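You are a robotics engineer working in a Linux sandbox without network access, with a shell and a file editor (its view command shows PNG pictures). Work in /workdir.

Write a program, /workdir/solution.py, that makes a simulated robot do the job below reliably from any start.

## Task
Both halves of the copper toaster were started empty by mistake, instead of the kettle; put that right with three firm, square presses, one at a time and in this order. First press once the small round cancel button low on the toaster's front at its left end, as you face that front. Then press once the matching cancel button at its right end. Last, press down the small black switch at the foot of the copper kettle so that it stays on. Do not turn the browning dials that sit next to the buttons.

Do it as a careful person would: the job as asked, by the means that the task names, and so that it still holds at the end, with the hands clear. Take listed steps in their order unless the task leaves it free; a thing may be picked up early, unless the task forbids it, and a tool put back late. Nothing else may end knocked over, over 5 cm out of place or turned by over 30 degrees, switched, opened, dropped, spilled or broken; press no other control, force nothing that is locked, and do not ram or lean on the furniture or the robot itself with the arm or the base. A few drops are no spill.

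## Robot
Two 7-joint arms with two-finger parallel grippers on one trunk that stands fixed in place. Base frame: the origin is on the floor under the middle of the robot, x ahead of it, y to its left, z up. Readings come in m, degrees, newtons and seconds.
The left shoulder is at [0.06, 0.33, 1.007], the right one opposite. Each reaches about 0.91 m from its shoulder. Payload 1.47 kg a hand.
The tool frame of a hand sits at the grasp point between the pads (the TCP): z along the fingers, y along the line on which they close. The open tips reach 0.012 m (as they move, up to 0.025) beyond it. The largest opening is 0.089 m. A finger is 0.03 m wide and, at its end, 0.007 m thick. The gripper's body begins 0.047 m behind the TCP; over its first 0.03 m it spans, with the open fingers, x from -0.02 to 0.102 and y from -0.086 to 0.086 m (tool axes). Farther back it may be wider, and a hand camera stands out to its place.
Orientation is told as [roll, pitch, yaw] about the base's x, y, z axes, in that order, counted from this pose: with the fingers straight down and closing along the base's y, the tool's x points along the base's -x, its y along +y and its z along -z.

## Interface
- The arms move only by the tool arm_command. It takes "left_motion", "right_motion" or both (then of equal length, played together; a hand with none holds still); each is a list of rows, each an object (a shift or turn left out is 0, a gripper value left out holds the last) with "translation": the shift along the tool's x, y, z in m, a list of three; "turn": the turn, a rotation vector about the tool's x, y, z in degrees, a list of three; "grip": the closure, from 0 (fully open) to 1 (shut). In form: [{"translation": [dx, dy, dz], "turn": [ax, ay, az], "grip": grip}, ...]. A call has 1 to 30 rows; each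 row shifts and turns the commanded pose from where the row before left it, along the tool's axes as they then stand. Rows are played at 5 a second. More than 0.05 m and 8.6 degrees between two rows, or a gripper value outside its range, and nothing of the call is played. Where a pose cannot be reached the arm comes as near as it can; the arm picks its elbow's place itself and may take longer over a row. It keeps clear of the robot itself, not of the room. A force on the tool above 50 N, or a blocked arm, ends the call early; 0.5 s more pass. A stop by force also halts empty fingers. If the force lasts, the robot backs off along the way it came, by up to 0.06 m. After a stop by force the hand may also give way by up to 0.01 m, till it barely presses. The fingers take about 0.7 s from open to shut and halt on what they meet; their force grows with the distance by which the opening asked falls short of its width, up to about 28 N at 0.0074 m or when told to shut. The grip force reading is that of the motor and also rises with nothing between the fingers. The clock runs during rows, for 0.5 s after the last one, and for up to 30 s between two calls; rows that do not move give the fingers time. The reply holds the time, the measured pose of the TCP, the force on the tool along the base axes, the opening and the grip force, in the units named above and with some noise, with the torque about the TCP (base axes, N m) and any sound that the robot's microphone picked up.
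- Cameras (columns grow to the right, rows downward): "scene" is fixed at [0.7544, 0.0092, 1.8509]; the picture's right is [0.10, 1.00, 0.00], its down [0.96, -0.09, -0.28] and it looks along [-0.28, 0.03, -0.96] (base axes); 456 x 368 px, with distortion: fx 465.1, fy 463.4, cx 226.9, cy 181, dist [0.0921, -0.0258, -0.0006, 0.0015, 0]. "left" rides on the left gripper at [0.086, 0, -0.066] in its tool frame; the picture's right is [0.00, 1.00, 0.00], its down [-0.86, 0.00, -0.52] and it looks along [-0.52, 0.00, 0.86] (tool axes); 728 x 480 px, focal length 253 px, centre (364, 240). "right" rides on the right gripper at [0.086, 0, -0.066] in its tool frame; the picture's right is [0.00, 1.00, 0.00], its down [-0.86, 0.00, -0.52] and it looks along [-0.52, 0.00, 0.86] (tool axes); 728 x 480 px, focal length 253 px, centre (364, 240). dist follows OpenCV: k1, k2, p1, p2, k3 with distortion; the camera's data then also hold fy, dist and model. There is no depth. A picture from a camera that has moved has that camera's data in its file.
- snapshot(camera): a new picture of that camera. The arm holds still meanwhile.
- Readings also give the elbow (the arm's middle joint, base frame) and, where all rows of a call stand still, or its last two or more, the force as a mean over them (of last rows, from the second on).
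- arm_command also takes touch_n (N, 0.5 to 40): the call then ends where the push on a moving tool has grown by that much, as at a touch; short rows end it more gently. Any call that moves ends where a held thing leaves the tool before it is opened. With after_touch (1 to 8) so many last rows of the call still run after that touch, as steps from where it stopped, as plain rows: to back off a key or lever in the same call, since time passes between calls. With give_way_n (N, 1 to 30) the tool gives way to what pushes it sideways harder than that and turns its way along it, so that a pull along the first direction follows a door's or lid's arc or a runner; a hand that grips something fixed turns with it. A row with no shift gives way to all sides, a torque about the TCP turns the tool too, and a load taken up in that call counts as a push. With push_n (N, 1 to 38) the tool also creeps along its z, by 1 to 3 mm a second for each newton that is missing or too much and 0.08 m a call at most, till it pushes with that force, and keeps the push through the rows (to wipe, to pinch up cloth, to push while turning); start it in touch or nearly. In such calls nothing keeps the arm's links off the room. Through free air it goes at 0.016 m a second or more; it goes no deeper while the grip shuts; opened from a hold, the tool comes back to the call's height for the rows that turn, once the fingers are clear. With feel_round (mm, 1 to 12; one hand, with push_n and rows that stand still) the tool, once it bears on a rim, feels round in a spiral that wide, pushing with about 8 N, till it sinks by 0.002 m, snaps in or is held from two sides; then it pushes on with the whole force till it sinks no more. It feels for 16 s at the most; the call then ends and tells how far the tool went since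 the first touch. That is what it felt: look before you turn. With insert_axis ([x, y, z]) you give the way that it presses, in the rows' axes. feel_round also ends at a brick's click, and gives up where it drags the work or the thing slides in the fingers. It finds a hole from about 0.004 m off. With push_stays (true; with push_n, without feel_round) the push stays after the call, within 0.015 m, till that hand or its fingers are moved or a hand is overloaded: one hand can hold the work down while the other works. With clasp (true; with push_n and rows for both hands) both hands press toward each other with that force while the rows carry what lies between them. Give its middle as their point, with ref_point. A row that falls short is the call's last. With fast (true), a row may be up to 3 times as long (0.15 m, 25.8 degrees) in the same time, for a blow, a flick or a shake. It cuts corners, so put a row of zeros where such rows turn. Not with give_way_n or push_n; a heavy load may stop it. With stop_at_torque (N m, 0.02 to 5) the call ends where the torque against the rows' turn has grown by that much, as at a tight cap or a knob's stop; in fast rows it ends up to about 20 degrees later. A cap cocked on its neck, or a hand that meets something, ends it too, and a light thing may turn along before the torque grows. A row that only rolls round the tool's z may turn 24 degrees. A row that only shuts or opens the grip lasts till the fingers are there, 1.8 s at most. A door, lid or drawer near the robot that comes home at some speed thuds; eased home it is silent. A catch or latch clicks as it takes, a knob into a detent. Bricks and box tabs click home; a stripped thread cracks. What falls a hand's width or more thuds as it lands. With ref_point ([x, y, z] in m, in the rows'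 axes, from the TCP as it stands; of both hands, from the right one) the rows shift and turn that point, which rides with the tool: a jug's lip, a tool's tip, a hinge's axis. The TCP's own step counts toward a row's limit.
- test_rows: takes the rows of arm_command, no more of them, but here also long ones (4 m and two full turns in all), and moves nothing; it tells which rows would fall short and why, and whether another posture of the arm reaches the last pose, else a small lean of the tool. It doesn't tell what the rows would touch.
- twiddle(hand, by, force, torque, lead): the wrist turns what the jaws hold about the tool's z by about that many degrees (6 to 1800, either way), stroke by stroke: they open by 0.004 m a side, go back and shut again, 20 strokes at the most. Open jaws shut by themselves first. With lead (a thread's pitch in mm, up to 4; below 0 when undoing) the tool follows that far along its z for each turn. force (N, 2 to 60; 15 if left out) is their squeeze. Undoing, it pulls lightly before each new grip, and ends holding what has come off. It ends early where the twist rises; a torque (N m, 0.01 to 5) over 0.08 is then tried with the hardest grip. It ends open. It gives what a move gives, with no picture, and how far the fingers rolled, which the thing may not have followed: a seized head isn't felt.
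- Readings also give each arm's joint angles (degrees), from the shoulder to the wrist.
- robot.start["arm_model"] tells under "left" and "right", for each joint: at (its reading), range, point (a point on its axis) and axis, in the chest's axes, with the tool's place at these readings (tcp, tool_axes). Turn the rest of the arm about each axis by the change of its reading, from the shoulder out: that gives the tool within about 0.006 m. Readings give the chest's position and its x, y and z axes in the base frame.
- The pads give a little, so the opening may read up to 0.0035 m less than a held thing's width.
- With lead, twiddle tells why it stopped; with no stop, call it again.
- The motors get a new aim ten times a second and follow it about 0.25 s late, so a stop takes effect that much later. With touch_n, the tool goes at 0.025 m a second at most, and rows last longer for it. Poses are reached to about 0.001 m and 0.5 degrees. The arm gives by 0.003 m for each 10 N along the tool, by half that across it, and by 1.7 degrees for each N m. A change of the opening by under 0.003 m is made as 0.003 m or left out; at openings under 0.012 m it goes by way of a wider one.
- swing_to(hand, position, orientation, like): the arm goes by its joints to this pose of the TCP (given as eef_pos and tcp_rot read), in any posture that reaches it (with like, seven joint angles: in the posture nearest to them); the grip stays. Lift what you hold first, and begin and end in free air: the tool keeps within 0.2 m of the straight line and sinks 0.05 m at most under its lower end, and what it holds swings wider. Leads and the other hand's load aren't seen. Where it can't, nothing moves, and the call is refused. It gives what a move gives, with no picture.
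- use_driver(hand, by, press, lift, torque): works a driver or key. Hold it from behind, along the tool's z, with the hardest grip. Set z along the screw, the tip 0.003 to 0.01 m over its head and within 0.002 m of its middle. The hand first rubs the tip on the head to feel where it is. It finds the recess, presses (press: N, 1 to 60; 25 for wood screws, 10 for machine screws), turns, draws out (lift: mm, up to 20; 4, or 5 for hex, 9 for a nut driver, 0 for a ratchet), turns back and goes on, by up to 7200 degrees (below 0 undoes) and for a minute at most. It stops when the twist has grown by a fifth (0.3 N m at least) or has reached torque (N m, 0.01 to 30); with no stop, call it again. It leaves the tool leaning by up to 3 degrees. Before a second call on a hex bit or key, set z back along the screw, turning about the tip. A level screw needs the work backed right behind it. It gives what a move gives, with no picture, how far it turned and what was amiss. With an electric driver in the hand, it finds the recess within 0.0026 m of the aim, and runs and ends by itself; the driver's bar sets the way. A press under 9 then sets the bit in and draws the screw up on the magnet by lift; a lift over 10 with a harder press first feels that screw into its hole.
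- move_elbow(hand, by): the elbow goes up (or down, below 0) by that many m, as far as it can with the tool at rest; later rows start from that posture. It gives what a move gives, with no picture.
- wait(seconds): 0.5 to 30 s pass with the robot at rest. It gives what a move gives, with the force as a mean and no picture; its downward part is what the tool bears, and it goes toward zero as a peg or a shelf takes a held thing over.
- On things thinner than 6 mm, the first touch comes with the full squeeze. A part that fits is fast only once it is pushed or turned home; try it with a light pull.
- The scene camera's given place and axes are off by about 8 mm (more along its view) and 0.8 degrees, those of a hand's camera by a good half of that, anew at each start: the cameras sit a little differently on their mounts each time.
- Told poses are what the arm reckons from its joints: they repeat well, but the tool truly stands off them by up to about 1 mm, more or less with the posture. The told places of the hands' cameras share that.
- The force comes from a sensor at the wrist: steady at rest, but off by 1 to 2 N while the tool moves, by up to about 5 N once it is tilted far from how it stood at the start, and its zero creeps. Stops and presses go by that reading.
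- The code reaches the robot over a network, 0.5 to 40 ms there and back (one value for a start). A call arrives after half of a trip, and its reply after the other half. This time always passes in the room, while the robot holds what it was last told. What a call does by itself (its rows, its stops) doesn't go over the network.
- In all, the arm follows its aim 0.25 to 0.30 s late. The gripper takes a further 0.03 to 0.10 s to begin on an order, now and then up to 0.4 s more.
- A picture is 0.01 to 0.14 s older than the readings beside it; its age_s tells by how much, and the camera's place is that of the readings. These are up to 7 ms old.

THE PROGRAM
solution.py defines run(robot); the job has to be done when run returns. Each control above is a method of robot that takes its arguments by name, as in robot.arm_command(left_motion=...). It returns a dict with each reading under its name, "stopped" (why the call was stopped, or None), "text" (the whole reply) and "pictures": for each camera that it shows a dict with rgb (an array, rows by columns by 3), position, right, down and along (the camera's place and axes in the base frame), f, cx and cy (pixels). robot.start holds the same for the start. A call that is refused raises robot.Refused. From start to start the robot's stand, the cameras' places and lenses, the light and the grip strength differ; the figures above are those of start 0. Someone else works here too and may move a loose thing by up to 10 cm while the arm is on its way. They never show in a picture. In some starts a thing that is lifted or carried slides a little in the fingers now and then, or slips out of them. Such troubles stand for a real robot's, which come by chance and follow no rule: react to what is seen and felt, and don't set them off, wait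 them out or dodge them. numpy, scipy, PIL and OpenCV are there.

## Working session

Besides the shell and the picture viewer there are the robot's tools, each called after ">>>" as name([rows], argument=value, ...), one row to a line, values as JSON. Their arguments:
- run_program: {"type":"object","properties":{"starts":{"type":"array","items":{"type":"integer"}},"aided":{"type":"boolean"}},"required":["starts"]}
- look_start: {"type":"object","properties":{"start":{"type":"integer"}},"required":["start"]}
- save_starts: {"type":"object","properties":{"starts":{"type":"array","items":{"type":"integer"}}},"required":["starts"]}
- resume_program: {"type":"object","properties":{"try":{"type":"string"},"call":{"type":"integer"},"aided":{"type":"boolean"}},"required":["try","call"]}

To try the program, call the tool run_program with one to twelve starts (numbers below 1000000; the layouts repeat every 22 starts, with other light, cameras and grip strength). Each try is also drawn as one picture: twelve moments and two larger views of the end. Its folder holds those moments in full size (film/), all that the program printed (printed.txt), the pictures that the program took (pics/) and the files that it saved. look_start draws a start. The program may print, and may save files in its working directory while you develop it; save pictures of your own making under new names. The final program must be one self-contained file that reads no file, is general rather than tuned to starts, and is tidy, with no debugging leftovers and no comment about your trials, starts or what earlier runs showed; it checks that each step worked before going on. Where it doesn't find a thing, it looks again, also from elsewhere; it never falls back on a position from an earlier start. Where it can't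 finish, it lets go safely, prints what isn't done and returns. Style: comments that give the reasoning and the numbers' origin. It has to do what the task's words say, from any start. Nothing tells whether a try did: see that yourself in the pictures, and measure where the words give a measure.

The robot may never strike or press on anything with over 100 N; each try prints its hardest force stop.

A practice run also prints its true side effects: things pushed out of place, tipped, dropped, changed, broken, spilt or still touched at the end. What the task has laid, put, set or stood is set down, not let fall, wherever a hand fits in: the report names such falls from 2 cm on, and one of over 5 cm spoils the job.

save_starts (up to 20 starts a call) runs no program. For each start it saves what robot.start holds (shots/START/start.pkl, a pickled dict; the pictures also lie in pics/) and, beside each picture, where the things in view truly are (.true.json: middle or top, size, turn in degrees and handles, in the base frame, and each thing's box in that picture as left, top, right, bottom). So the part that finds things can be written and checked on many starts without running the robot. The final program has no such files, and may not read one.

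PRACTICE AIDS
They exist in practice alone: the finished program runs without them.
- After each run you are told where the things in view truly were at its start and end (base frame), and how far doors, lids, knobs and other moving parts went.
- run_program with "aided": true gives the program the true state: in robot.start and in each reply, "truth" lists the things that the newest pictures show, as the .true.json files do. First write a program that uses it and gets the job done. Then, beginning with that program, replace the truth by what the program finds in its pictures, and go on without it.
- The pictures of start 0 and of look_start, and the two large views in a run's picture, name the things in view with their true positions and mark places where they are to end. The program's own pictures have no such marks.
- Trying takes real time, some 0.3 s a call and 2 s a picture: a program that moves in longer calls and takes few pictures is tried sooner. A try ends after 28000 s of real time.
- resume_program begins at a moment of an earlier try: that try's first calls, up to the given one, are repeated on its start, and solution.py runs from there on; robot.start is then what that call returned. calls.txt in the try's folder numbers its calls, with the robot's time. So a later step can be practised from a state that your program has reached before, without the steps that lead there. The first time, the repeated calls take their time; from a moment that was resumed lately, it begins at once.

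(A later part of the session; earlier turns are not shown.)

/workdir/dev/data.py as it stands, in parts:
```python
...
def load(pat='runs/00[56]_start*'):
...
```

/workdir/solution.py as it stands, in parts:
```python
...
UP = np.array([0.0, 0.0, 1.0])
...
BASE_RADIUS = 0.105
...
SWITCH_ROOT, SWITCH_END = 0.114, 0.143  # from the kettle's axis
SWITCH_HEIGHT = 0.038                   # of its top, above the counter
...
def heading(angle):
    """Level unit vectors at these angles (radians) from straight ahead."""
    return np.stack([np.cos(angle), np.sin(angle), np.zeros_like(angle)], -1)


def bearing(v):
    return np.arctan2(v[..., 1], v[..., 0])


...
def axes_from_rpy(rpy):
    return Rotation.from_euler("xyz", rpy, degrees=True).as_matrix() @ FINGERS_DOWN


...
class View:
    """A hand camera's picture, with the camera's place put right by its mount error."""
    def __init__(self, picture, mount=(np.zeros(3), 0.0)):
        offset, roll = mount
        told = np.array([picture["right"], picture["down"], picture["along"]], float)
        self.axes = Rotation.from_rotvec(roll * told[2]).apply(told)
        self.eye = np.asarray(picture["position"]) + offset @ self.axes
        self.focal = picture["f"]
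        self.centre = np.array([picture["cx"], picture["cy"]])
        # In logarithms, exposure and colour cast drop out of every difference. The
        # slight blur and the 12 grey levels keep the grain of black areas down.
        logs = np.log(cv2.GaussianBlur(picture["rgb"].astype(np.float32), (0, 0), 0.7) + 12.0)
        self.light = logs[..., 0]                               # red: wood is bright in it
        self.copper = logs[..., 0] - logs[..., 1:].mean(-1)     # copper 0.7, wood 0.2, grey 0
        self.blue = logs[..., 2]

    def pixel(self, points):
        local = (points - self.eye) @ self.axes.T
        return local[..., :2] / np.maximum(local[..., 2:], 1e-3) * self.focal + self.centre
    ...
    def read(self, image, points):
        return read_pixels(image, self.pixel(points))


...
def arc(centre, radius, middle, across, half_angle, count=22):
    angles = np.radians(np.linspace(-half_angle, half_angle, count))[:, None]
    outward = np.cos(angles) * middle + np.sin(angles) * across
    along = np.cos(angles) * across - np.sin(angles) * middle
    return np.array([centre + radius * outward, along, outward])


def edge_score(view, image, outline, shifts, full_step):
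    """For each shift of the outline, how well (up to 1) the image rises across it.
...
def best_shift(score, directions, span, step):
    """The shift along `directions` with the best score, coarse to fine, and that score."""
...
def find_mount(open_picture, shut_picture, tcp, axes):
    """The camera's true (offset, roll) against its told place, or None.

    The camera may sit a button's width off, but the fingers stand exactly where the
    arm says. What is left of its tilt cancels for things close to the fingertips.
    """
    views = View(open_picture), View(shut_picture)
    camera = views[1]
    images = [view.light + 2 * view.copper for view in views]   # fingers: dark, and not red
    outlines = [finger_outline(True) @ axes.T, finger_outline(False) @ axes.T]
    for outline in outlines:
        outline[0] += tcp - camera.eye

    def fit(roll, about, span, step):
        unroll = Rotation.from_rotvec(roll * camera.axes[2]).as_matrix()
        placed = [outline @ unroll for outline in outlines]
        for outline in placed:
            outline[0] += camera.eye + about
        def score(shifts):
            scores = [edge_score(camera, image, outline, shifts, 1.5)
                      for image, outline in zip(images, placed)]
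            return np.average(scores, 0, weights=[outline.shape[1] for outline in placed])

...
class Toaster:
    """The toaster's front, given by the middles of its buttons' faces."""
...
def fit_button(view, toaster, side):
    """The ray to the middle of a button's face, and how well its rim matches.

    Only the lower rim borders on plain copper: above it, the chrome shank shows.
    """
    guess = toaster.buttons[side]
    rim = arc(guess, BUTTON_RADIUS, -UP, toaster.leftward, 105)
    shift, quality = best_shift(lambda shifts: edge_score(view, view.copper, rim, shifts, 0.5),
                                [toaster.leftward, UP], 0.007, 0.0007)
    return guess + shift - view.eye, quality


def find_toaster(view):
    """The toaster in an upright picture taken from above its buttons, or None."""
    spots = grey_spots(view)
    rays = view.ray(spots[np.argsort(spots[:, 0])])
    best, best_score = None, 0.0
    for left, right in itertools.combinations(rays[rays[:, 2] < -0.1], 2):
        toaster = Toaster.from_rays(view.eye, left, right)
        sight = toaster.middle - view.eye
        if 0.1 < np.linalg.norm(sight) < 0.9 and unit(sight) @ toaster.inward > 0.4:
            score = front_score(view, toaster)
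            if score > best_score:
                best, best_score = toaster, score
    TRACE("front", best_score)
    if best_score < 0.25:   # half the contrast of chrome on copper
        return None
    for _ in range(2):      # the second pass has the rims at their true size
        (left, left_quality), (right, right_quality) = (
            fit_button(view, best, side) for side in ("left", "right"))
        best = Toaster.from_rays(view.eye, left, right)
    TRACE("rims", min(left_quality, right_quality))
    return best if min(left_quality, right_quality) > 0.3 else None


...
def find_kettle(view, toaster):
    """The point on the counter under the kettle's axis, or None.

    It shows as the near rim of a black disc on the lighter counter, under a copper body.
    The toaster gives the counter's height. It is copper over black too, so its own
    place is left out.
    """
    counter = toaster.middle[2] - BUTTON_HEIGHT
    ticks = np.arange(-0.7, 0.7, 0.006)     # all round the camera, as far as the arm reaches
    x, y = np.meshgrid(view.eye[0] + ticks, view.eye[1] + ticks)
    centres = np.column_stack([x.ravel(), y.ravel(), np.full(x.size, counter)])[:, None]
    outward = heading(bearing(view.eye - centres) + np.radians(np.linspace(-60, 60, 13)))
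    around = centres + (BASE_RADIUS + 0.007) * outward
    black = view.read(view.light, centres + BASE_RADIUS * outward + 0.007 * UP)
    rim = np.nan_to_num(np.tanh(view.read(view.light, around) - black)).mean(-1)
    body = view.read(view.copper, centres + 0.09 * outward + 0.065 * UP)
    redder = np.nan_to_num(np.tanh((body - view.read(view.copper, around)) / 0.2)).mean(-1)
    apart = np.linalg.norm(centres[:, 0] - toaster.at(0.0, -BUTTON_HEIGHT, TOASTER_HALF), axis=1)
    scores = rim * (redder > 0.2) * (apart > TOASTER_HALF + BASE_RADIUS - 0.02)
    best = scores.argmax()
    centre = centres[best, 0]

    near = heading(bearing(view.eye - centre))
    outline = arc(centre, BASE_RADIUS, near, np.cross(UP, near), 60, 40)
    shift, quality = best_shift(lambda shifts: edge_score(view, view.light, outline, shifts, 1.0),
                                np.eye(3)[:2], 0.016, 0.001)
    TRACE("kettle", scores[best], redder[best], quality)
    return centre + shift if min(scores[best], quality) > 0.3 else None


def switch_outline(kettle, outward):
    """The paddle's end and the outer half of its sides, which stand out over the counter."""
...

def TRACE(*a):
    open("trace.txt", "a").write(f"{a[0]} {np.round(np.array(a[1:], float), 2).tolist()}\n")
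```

View /workdir/runs/007_start101/film.png

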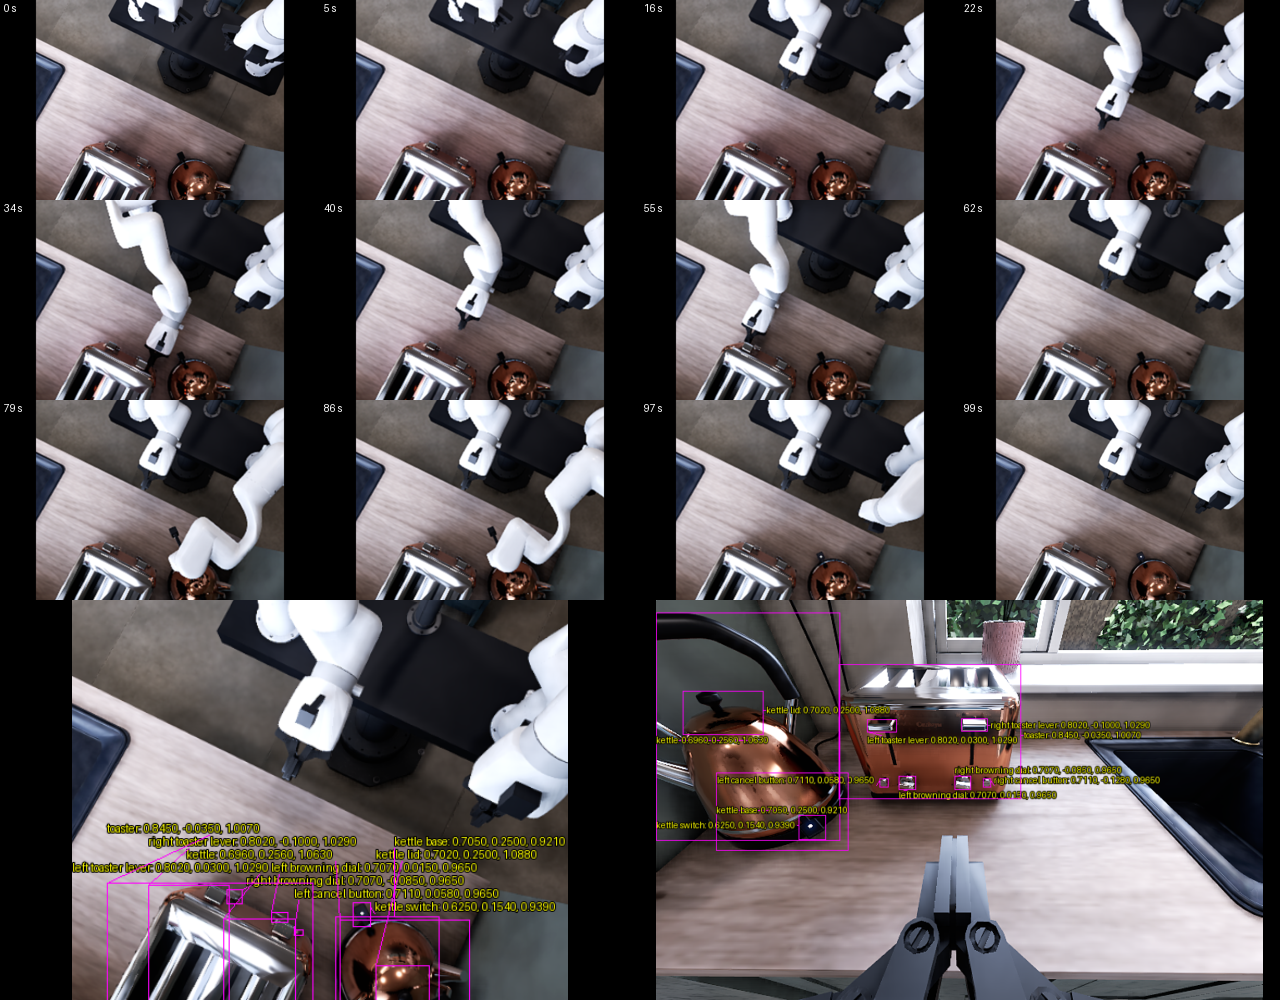

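```bash
cd /workdir; cat runs/007_start101/calls.txt | cut -c1-200; cat runs/007_start101/printed.txt; ls runs/007_start101/pics; cat dev/data.py; cat dev/t3.py; cat dev/t4.py
```

```text
1 0.8 s arm_command
2 0.8 s snapshot
3 2.2 s arm_command
4 2.2 s snapshot
5 5.2 s arm_command
6 5.2 s snapshot
7 6.6 s arm_command
8 6.6 s snapshot
9 10.5 s arm_command
10 16.3 s swing_to
11 17.4 s arm_command
12 17.4 s snapshot
13 21.6 s arm_command
14 21.6 s snapshot
15 28.1 s arm_command
16 28.1 s snapshot
17 32.7 s arm_command
18 34.5 s arm_command
19 35.2 s arm_command
20 36.0 s arm_command
21 36.8 s arm_command
22 38.3 s arm_command
23 40.1 s arm_command
24 41.2 s arm_command
25 41.2 s snapshot
26 48.2 s arm_command
27 48.2 s snapshot
28 52.9 s arm_command
29 54.7 s arm_command
30 56.2 s arm_command
31 58.0 s arm_command
32 59.1 s arm_command
33 59.1 s snapshot
34 62.4 s arm_command
35 63.5 s arm_command
36 63.5 s snapshot
37 66.1 s arm_command
38 71.7 s arm_command
39 71.7 s snapshot
40 78.6 s arm_command
41 78.6 s snapshot
42 82.8 s arm_command
43 85.8 s arm_command
44 86.5 s arm_command
45 87.3 s arm_command
46 88.0 s arm_command
47 88.8 s arm_command
48 89.6 s arm_command
49 90.3 s arm_command
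50 91.1 s arm_command
51 92.6 s arm_command
52 92.6 s snapshot
53 95.2 s arm_command
54 97.0 s arm_command
55 98.7 s arm_command
Done: left cancel button.
Done: right cancel button.
Done: kettle switch.
000_left.json
000_left.png
000_right.json
000_right.png
000_scene.json
000_scene.png
002_left.json
002_left.png
004_left.json
004_left.png
007_right.json
007_right.png
009_right.json
009_right.png
015_right.json
015_right.png
018_right.json
018_right.png
021_right.json
021_right.png
032_right.json
032_right.png
035_right.json
035_right.png
042_right.json
042_right.png
046_left.json
046_left.png
050_left.json
050_left.png
053_left.json
053_left.png
066_left.json
066_left.png
import pickle,glob,re,numpy as np,cv2
def load(pat='runs/00[56]_start*'):
    out=[]
    for d in sorted(glob.glob(pat)):
        try: log=dict(pickle.load(open(d+'/log.pkl','rb')))
        except FileNotFoundError: continue
        T={t['name']:t for t in log['start']['truth']}
        L=np.array(T['left cancel button']['handles'][0])
        out.append(dict(name=d[5:],log=log,L=L,R=L-[0,.186,0],S=np.array(T['kettle switch']['handles'][0])))
    return out
def grid(ims,n,path='dev/z.png'):
    h=max(i.shape[0] for i in ims);w=max(i.shape[1] for i in ims)
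    ims=[np.pad(i,((0,h-i.shape[0]),(0,w-i.shape[1]),(0,0))) for i in ims]
    while len(ims)%n: ims.append(ims[0]*0)
    cv2.imwrite(path,np.vstack([np.hstack(ims[i:i+n]) for i in range(0,len(ims),n)]))
def shot(g,tag,h):
    from vis import tool_axes
    s=g['start'];p0=s['pictures'][h];A0=tool_axes(s[h+'_tcp_rot']);p=g[tag]['pictures'][h]
    C=lambda p:np.array([p['right'],p['down'],p['along']]).T
    Q=C(p)@C(p0).T
    return p,p['position']+Q@(np.array(s[h+'_eef_pos'])-p0['position']),Q@A0,tag in('start','open','kopen')
import sys;sys.path.insert(0,'dev');sys.path.insert(0,'.')
from data import *
import solution as S,time,collections
from solution import *
np.set_printoptions(precision=2,suppress=True,linewidth=170)
tr=[];S.TRACE=lambda *a:tr.append(a)
D=load();M=pickle.load(open('dev/mounts.pkl','rb'))
def rep(name,rows):
    a=np.array(rows,float);print(f"{name:10s} miss {np.isnan(a[:,0]).sum()} mean",np.nanmean(a,0),'\n             min ',np.nanmin(a,0),' max',np.nanmax(a,0))
for tag in ('open','survey','mid','L','Lafter','R','Rafter','midafter'):
    rows=[];t=time.time()
    for d in D:
        tr.clear();v=View(d['log'][tag]['pictures']['right'],M[d['name']]['right']);T=find_toaster(v)
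        if T is None: print(d['name'],tag,tr);rows.append([np.nan]*10);continue
        lever_is_up(v,T,'left');lever_is_up(v,T,'right')
        rows.append(np.r_[(T.buttons['left']-d['L'])*1e3,(T.buttons['right']-d['R'])*1e3,[x[1] for x in tr]])
    rep(tag,rows)
print((time.time()-t)/10)
for tag,h in (('start','left'),('kover','left'),('kfront','left'),('kcol','left'),('khover','left'),('kafter','left')):
    rows=[];t=time.time()
    for d in D:
        tr.clear();v=View(d['log'][tag]['pictures'][h],M[d['name']][h]);K=find_kettle(v,Toaster(d['L'],d['R']))
        if K is None: print(d['name'],tag,np.array(tr[0][1:]));rows.append([np.nan]*10);continue
        s=find_switch(v,K);lamp_is_lit(v,d['S'])
        rows.append(np.r_[(s-d['S'])[:2]*1e3 if s is not None else [np.nan]*2,(K-d['S']-[.084,.1,0])[:2]*1e3,tr[0][1:],tr[1][1:],tr[2][1:]])
    rep(tag,rows)
print((time.time()-t)/10)
import sys;sys.path.insert(0,'dev');sys.path.insert(0,'.')
from data import *
import solution as S,itertools
from solution import *
np.set_printoptions(precision=2,suppress=True,linewidth=170)
tr=[];S.TRACE=lambda *a:tr.append(a)
D=load();M=pickle.load(open('dev/mounts.pkl','rb'))
omin=np.min;comp=[]
for tag in ('survey','mid','L','R'):
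    rows=[]
    for d in D:
        v=View(d['log'][tag]['pictures']['right'],M[d['name']]['right'])
        sp=grey_spots(v);rays=v.ray(sp[np.argsort(sp[:,0])]);good=[(0,None)];bad=[0]
        rank=[int(np.linalg.norm(sp-v.pixel(d[k]),axis=1).argmin()) for k in 'LR']
        for a,b in itertools.combinations(rays[rays[:,2]<-.1],2):
            T=Toaster.from_rays(v.eye,a,b);s=T.middle-v.eye
            if .1<np.linalg.norm(s)<.9 and unit(s)@T.inward>.4:
                sc=front_score(v,T)
                if max(np.linalg.norm(T.buttons['left']-d['L']),np.linalg.norm(T.buttons['right']-d['R']))<.025: good.append((sc,T))
                else: bad.append(sc)
        sc,T=max(good,key=lambda x:x[0])
        np.min=lambda c:(comp.append(c),omin(c))[1];front_score(v,T);front_score(v,Toaster(d['L'],d['R']));np.min=omin
        rows.append(np.r_[max(rank),max(bad),comp[-2],comp[-1]])
    rows=np.array(rows);print(tag,'rank',rows[:,0].max(),'false',rows[:,1].max(),'coarse min',rows[:,2:7].min(0),'true min',rows[:,7:].min(0))
# kettle painted out, switch painted out
for tag in ('kover','kfront','kcol','khover'):
    rows=[]
    for d in D:
        p=dict(d['log'][tag]['pictures']['left']);m=M[d['name']]['left'];v=View(p,m);C=d['S']+[.084,.1,-.038]
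        a=np.linspace(0,6.28,40);P=np.r_[C+.125*heading(a),C+.08*heading(a)+.17*UP,C+.15*heading(a)+.03*UP]
        im=p['rgb'].copy();col=np.median(im[60:100,300:400].reshape(-1,3),0)
        cv2.fillConvexPoly(im,cv2.convexHull(np.clip(v.pixel(P),-2000,2000).astype(np.int32)),col.tolist());tr.clear();find_kettle(View(dict(p,rgb=im),m),Toaster(d['L'],d['R']));k=tr[0][1:]
        im=p['rgb'].copy();c=v.pixel(d['S']);r=int(.028*253/((d['S']-v.eye)@v.axes[2]))
        mask=np.zeros(im.shape[:2],np.uint8);cv2.circle(mask,tuple(c.astype(int).tolist()),r,1,-1);im=cv2.inpaint(im,mask,5,cv2.INPAINT_TELEA)
        tr.clear();find_switch(View(dict(p,rgb=im),m),C);rows.append(np.r_[k,tr[0][1:]])
    print(tag,'false kettle (rim, redder, fit), false switch',np.max(rows,0))
```

```bash
cd /workdir; cp solution.py dev/traced_v1.py; python3 - <<'E'
import cv2,numpy as np
d='runs/007_start101/pics/'
ims=[cv2.imread(d+f) for f in ['021_right.png','035_right.png','046_left.png','050_left.png','053_left.png','066_left.png']]
cv2.imwrite('dev/z.png',np.vstack([np.hstack(ims[i:i+2]) for i in (0,2,4)]))
E
cat runs/007_start101/pics/050_left.json
```

```text
{"position": [0.4472, 0.2229, 1.139], "right": [-0.0915, 0.9958, 0.0021], "down": [0.8043, 0.0726, 0.5898], "along": [0.5872, 0.0556, -0.8075], "f": 253.0, "cx": 364.0, "cy": 240.0, "age_s": 0.097}
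```

View /workdir/dev/z.png

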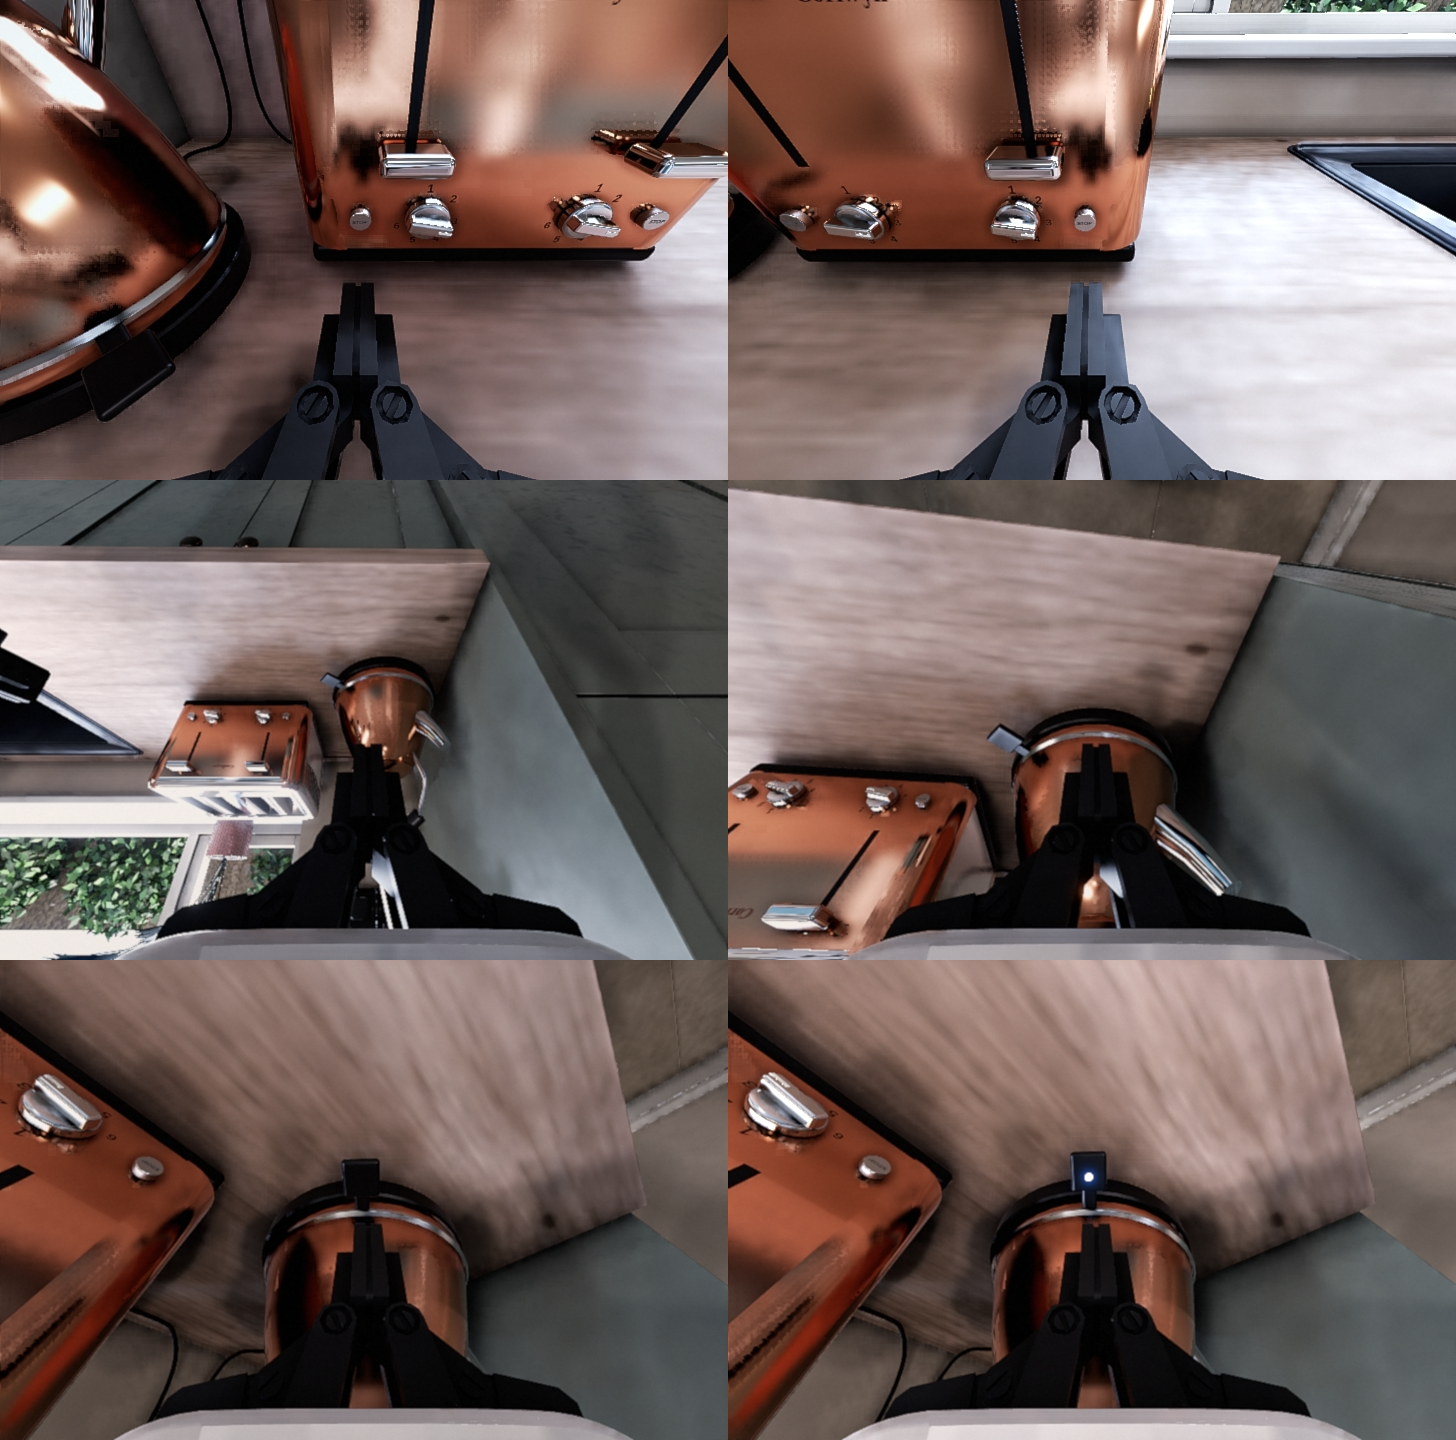

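```bash
cd /workdir; cat > dev/data2.py <<'E'
"""Pictures of unaided runs, with mounts and the layout's truth."""
import glob,json,os,pickle,numpy as np,cv2,sys
sys.path.insert(0,'.')
import solution as S
LAY=np.array([[.758,.058,.965],[.708,.108,.965],[.708,.058,.965]])
def pic(f):
    p=json.load(open(f[:-4]+'.json'));p={k:np.array(v) if isinstance(v,list) else v for k,v in p.items()}
    p['rgb']=cv2.imread(f)[...,::-1].copy();p['file']=f;return p
CT=np.array([[0,1,0],[-.857,0,-.515],[-.515,0,.857]])
def _ct():
    st=pickle.load(open('shots/0/start.pkl','rb'));p=st['pictures']['left'];A=S.axes_from_rpy(st['left_tcp_rot'])
    return np.array([p['right'],p['down'],p['along']])@A,(np.array(p['position'])-st['left_eef_pos'])@A
CT,CP=_ct()
def tool(p):
    A=np.array([p['right'],p['down'],p['along']]).T@CT
    return p['position']-A@CP,A
def load2(pat):
    out=[]
    for d in sorted(glob.glob(pat)):
        P={h:[pic(f) for f in sorted(glob.glob(f'{d}/pics/*_{h}.png'))[1:]] for h in('left','right')}
        c=d+'/mounts.pkl'
        if os.path.exists(c): M=pickle.load(open(c,'rb'))
        else:
            M={h:S.find_mount(P[h][0],P[h][1],*tool(P[h][1])) for h in P};pickle.dump(M,open(c,'wb'))
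        T=S.find_toaster(S.View(P['right'][3],M['right']))
        L=LAY[np.linalg.norm(LAY-T.buttons['left'],axis=1).argmin()]
        out.append(dict(name=d[5:],P=P,M=M,L=L,R=L-[0,.186,0],S=L+[-.087,.092,-.012]))
    return out
E
cat > dev/t5.py <<'E'
import sys;sys.path.insert(0,'dev');sys.path.insert(0,'.')
from data import *
from data2 import *
from solution import *
np.set_printoptions(precision=2,suppress=True,linewidth=170)
tr=[];S.TRACE=lambda *a:tr.append(a)
D=load();M=pickle.load(open('dev/mounts.pkl','rb'));D2=load2('runs/007*')
sets={t:[(d['log'][t]['pictures']['left'],M[d['name']]['left'],d) for d in D] for t in('kover','kfront','kcol','khover')}
for i in (2,3,4): sets[f'run{i}']=[(d['P']['left'][i],d['M']['left'],d) for d in D2]
def fits(v,K,img,full):
    out=[]
    for a in bearing(v.eye-K)+np.radians(np.arange(-90,91,3)):
        o=heading(a);ol=switch_outline(K,o)
        sh,q=best_shift(lambda s:edge_score(v,img,ol,s,full),[o,np.cross(UP,o)],.005,.001)
        out.append(np.r_[q,K+(SWITCH_ROOT+SWITCH_END)/2*o+SWITCH_HEIGHT*UP+sh])
    return np.array(out)
for t,L in sets.items():
    R=[]
    for p,m,d in L:
        v=View(p,m);K=find_kettle(v,Toaster(d['L'],d['R']))
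        if K is None: continue
        r=[]
        for img,full in((v.light,1.),(v.light+2*v.copper,1.),(v.light+4*v.copper,1.5),(v.light,.5)):
            f=fits(v,K,img,full);e=np.linalg.norm((f[:,1:]-d['S'])[:,:2],axis=1)
            i=np.where(e<.012,f[:,0],-1).argmax()
            r+=[f[i,0],f[e>.03,0].max(),e[i]*1e3]
        R.append(r)
    R=np.array(R);print(t,len(R))
    for k in range(4): print('   true min %.2f false max %.2f  min gap %.2f err max %.1f'%(R[:,3*k].min(),R[:,3*k+1].max(),(R[:,3*k]-R[:,3*k+1]).min(),R[:,3*k+2].max()))
E
time python3 dev/t5.py
```

```text
kover 10
   true min 0.43 false max 0.50  min gap 0.04 err max 6.8
   true min 0.76 false max 0.60  min gap 0.16 err max 8.1
   true min 0.76 false max 0.56  min gap 0.20 err max 8.7
   true min 0.72 false max 0.74  min gap 0.05 err max 7.3
kfront 10
   true min 0.60 false max 0.39  min gap 0.23 err max 5.2
   true min 0.82 false max 0.45  min gap 0.42 err max 6.3
   true min 0.79 false max 0.41  min gap 0.40 err max 6.8
   true min 0.86 false max 0.62  min gap 0.28 err max 5.3
kcol 10
   true min 0.66 false max 0.29  min gap 0.41 err max 5.0
   true min 0.78 false max 0.35  min gap 0.46 err max 5.1
   true min 0.71 false max 0.31  min gap 0.42 err max 5.5
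   true min 0.91 false max 0.50  min gap 0.45 err max 5.0
khover 10
   true min 0.66 false max 0.27  min gap 0.41 err max 4.5
   true min 0.78 false max 0.31  min gap 0.49 err max 4.7
   true min 0.71 false max 0.28  min gap 0.45 err max 4.9
   true min 0.91 false max 0.43  min gap 0.52 err max 4.7
run2 2
   true min 0.35 false max 0.41  min gap -0.05 err max 7.2
   true min 0.63 false max 0.50  min gap 0.12 err max 6.0
   true min 0.65 false max 0.48  min gap 0.22 err max 5.2
   true min 0.57 false max 0.63  min gap -0.06 err max 7.1
run3 2
   true min 0.55 false max 0.51  min gap 0.04 err max 2.7
   true min 0.74 false max 0.62  min gap 0.12 err max 2.8
   true min 0.74 false max 0.59  min gap 0.16 err max 2.9
   true min 0.72 false max 0.71  min gap 0.01 err max 2.6
run4 2
   true min 0.75 false max 0.23  min gap 0.53 err max 3.4
   true min 0.82 false max 0.31  min gap 0.53 err max 3.7
   true min 0.73 false max 0.28  min gap 0.47 err max 3.8
   true min 0.95 false max 0.40  min gap 0.57 err max 3.4
real	0m57.384s
user	0m49.347s
sys	0m8.149s
```

```bash
cd /workdir; cat > dev/t6.py <<'E'
import sys;sys.path.insert(0,'dev');sys.path.insert(0,'.')
from data import *
from data2 import *
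from solution import *
np.set_printoptions(precision=2,suppress=True,linewidth=170)
tr=[];S.TRACE=lambda *a:tr.append(a)
D=load();M=pickle.load(open('dev/mounts.pkl','rb'));D2=load2('runs/007*')
sets={t:[(d['log'][t]['pictures']['left'],M[d['name']]['left'],d) for d in D] for t in('kover','kfront','kcol','khover')}
for i in (2,3,4): sets[f'run{i}']=[(d['P']['left'][i],d['M']['left'],d) for d in D2]
for t,L in sets.items():
    R=[];Q=[]
    for p,m,d in L:
        v=View(p,m);K=find_kettle(v,Toaster(d['L'],d['R']))
        if K is None: continue
        o=heading(bearing(v.eye-K)+np.radians(np.linspace(-60,60,13)));ar=K+.112*o
        R.append([np.nan_to_num(np.tanh((v.read(v.copper,K+r*o+h*UP)-v.read(v.copper,ar))/.2)).mean() for r,h in((.098,.04),(.097,.045),(.095,.05),(.093,.055),(.09,.065),(.085,.08))])
        near=heading(bearing(v.eye-K));q=[]
        for img,full in((v.light,1.),(v.light+2*v.copper,1.),(v.light+v.copper,1.)):
            ol=arc(K,BASE_RADIUS,near,np.cross(UP,near),60,40)
            sh,qq=best_shift(lambda s:edge_score(v,img,ol,s,full),np.eye(3)[:2],.016,.001);q+=[qq,np.linalg.norm((K+sh-d['S']-[.084,.1,0])[:2])*1e3]
        Q.append(q)
    print(t,len(R),'redder min',np.min(R,0),' fit min',np.min(Q,0)[::2],'err max',np.max(Q,0)[1::2])
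E
time python3 dev/t6.py
```

```text
kover 10 redder min [0.15 0.76 0.79 0.77 0.72 0.67]  fit min [0.73 0.77 0.75] err max [5.54 5.36 5.33]
kfront 10 redder min [0.51 0.71 0.66 0.79 0.76 0.48]  fit min [0.57 0.63 0.61] err max [3.12 3.7  3.54]
kcol 10 redder min [0.25 0.69 0.79 0.66 0.49 0.27]  fit min [0.47 0.54 0.5 ] err max [2.97 3.07 2.98]
khover 10 redder min [0.2  0.63 0.57 0.54 0.3  0.15]  fit min [0.39 0.44 0.42] err max [2.15 2.81 2.07]
run2 2 redder min [-0.01  0.72  0.82  0.7   0.57  0.62]  fit min [0.72 0.8  0.77] err max [6.42 6.72 6.23]
run3 2 redder min [0.24 0.59 0.75 0.71 0.38 0.11]  fit min [0.58 0.61 0.61] err max [2.66 2.7  2.72]
run4 2 redder min [0.07 0.67 0.74 0.62 0.29 0.11]  fit min [0.43 0.47 0.45] err max [2.92 2.51 2.78]
real	0m24.245s
user	0m20.883s
sys	0m3.476s
```

```bash
cd /workdir; cp solution.py dev/master.py; cat > dev/build.py <<'E'
"""dev/master.py -> solution.py, with or without the trace lines."""
import sys,re
src=open('dev/master.py').read()
if 'trace' not in sys.argv:
    src=src[:src.index('\n\ndef TRACE')]
    src=''.join(l for l in src.splitlines(True) if 'TRACE' not in l)
open('solution.py','w').write(src)
E
python3 - <<'E'
p='dev/master.py';s=open(p).read()
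def rep(a,b):
    global s
    assert s.count(a)==1,(s.count(a),a)
    s=s.replace(a,b)
rep('''        self.blue = logs[..., 2]
''','''        self.blue = logs[..., 2]
        # Black plastic turns grey where it mirrors a window, but it never turns red.
        self.warm = self.light + 2 * self.copper
''')
rep('''    images = [view.light + 2 * view.copper for view in views]   # fingers: dark, and not red
''','')
rep('''            scores = [edge_score(camera, image, outline, shifts, 1.5)
                      for image, outline in zip(images, placed)]''','''            scores = [edge_score(camera, view.warm, outline, shifts, 1.5)
                      for view, outline in zip(views, placed)]''')
rep('''[toaster.leftward, UP], 0.007, 0.0007)''','''[toaster.leftward, UP], 0.010, 0.0007)''')
rep('''    if best_score < 0.25:   # half the contrast of chrome on copper''','''    if best_score < 0.32:   # half the contrast of chrome on copper''')
rep('''centres + 0.09 * outward + 0.065 * UP)''','''centres + 0.095 * outward + 0.05 * UP)''')
rep('''edge_score(view, view.light, outline, shifts, 1.0),
                                np.eye''','''edge_score(view, view.warm, outline, shifts, 1.0),
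                                np.eye''')
rep('''            lambda shifts: edge_score(view, view.light, outline, shifts, 1.0),''','''            lambda shifts: edge_score(view, view.warm, outline, shifts, 1.0),''')
open(p,'w').write(s)
E
python3 dev/build.py trace; python3 dev/t3.py; python3 dev/t4.py
```

```text
open       miss 0 mean [ 1.94  0.54 -0.17  2.42  0.55 -0.17  0.63  0.76  0.11  0.06] 
             min  [ 0.48 -1.67 -4.09 -1.04 -1.67 -4.09  0.58  0.73  0.01  0.01]  max [4.18 2.61 2.74 5.33 2.62 2.74 0.67 0.8  0.19 0.1 ]
survey     miss 0 mean [ 1.77  0.58 -0.22  2.38  0.58 -0.22  0.63  0.76  0.09  0.06] 
             min  [ 0.18 -1.66 -4.37 -1.07 -1.66 -4.37  0.58  0.73  0.    0.  ]  max [4.03 2.91 2.69 5.51 2.94 2.69 0.71 0.8  0.17 0.14]
mid        miss 0 mean [ 0.88  0.21 -0.28  1.63  0.21 -0.28  0.62  0.78  0.03 -0.01] 
             min  [ 0.09 -1.66 -3.63  0.53 -1.66 -3.63  0.58  0.75 -0.09 -0.09]  max [1.35 1.57 1.03 2.53 1.58 1.03 0.73 0.82 0.12 0.06]
L          miss 0 mean [ 0.83  0.3   0.1   1.33  0.3   0.1   0.58  0.73  0.01 -0.01] 
             min  [-0.88 -1.64 -3.4   0.94 -1.64 -3.4   0.52  0.68 -0.13 -0.1 ]  max [1.52 1.61 2.08 2.67 1.61 2.08 0.65 0.77 0.08 0.04]
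Lafter     miss 0 mean [ 0.67  0.45  0.16  1.19  0.45  0.16  0.57  0.73  0.95 -0.01] 
             min  [-0.7  -1.26 -3.49  0.73 -1.26 -3.49  0.54  0.66  0.78 -0.11]  max [1.39 1.8  1.98 2.05 1.8  1.98 0.6  0.77 1.03 0.06]
R          miss 0 mean [ 1.34  0.37 -0.73  1.88  0.37 -0.73  0.63  0.63  0.95  0.05] 
             min  [-0.34 -1.39 -2.87  0.05 -1.39 -2.87  0.57  0.53  0.83 -0.08]  max [2.71 2.08 0.89 3.78 2.08 0.89 0.72 0.78 1.07 0.16]
Rafter     miss 0 mean [ 1.32  0.28 -0.74  1.91  0.28 -0.74  0.62  0.64  0.96  0.9 ] 
             min  [-0.3  -1.28 -2.43 -0.49 -1.28 -2.43  0.55  0.54  0.83  0.75]  max [2.33 1.86 0.93 3.9  1.86 0.93 0.67 0.77 1.09 0.97]
midafter   miss 0 mean [ 1.17  0.25 -0.22  1.73  0.26 -0.22  0.61  0.76  1.    0.87] 
             min  [ 0.   -1.74 -3.67  0.55 -1.74 -3.67  0.56  0.72  0.9   0.78]  max [2.12 1.76 1.51 2.59 1.76 1.51 0.67 0.8  1.14 0.98]
1.143879270553589
start      miss 0 mean [ 0.54  6.45 -0.45  0.76  0.79  0.94  0.84  0.85 87.95  0.16] 
             min  [-2.61  3.84 -4.42 -3.23  0.71  0.9   0.79  0.8  62.94  0.03]  max [  4.34  11.39   2.99   8.45   0.86   0.98   0.88   0.91 117.67   0.31]
kover      miss 0 mean [ 1.01  4.78  0.02 -1.22  0.8   0.92  0.84  0.85 98.51  0.21] 
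             min  [-1.79  0.45 -4.05 -5.13  0.72  0.85  0.78  0.76 70.17  0.01]  max [  5.87   8.05   3.22   1.56   0.87   0.97   0.9    0.9  114.16   0.32]
kfront     miss 0 mean [  2.3    4.04   0.43   1.02   0.68   0.79   0.64   0.88 103.48   0.2 ] 
             min  [ 0.56  1.68 -1.68 -1.44  0.64  0.68  0.63  0.82 71.73  0.03]  max [  5.48   5.9    2.69   3.51   0.73   0.95   0.67   0.9  131.02   0.32]
kcol       miss 0 mean [ 2.33  2.25  0.38  1.06  0.64  0.85  0.58  0.83 76.44 -0.02] 
             min  [ 0.41  0.27 -2.07 -0.14  0.57  0.72  0.54  0.78 56.53 -0.12]  max [ 4.77  3.7   2.24  1.97  0.68  0.94  0.62  0.87 89.92  0.1 ]
khover     miss 0 mean [ 2.13  2.22 -0.4   0.75  0.64  0.72  0.49  0.84 75.37 -0.01] 
             min  [ 0.48  0.67 -2.09 -0.78  0.58  0.57  0.44  0.78 56.48 -0.11]  max [ 4.31  3.57  1.57  2.1   0.68  0.83  0.53  0.87 96.12  0.12]
kafter     miss 0 mean [ -0.24  -1.57  -0.31   1.09   0.66   0.74   0.51   0.78 258.08   1.05] 
             min  [ -1.94  -3.53  -3.01  -1.09   0.57   0.58   0.46   0.74 239.02   0.88]  max [  1.89   1.02   2.79   2.3    0.73   0.85   0.57   0.81 267.     1.32]
0.714761471748352
survey rank 2.0 false 0.29780388 coarse min [0.65 0.77 0.58 0.58 0.72] true min [0.59 0.81 0.48 0.56 0.74]
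mid rank 5.0 false 0.28955334 coarse min [0.65 0.78 0.58 0.73 0.99] true min [0.66 0.82 0.57 0.7  0.89]
L rank 39.0 false 0.27043656 coarse min [0.65 0.68 0.52 0.61 0.99] true min [0.67 0.81 0.47 0.56 0.97]
R rank 18.0 false 0.22806539 coarse min [0.57 0.66 0.6  0.64 0.93] true min [0.47 0.69 0.59 0.75 0.89]
kover false kettle (rim, redder, fit), false switch [0.31 0.4  0.35 0.62]
kfront false kettle (rim, redder, fit), false switch [0.21 0.34 0.23 0.45]
kcol false kettle (rim, redder, fit), false switch [0.14 0.27 0.1  0.35]
khover false kettle (rim, redder, fit), false switch [0.14 0.27 0.12 0.31]
```

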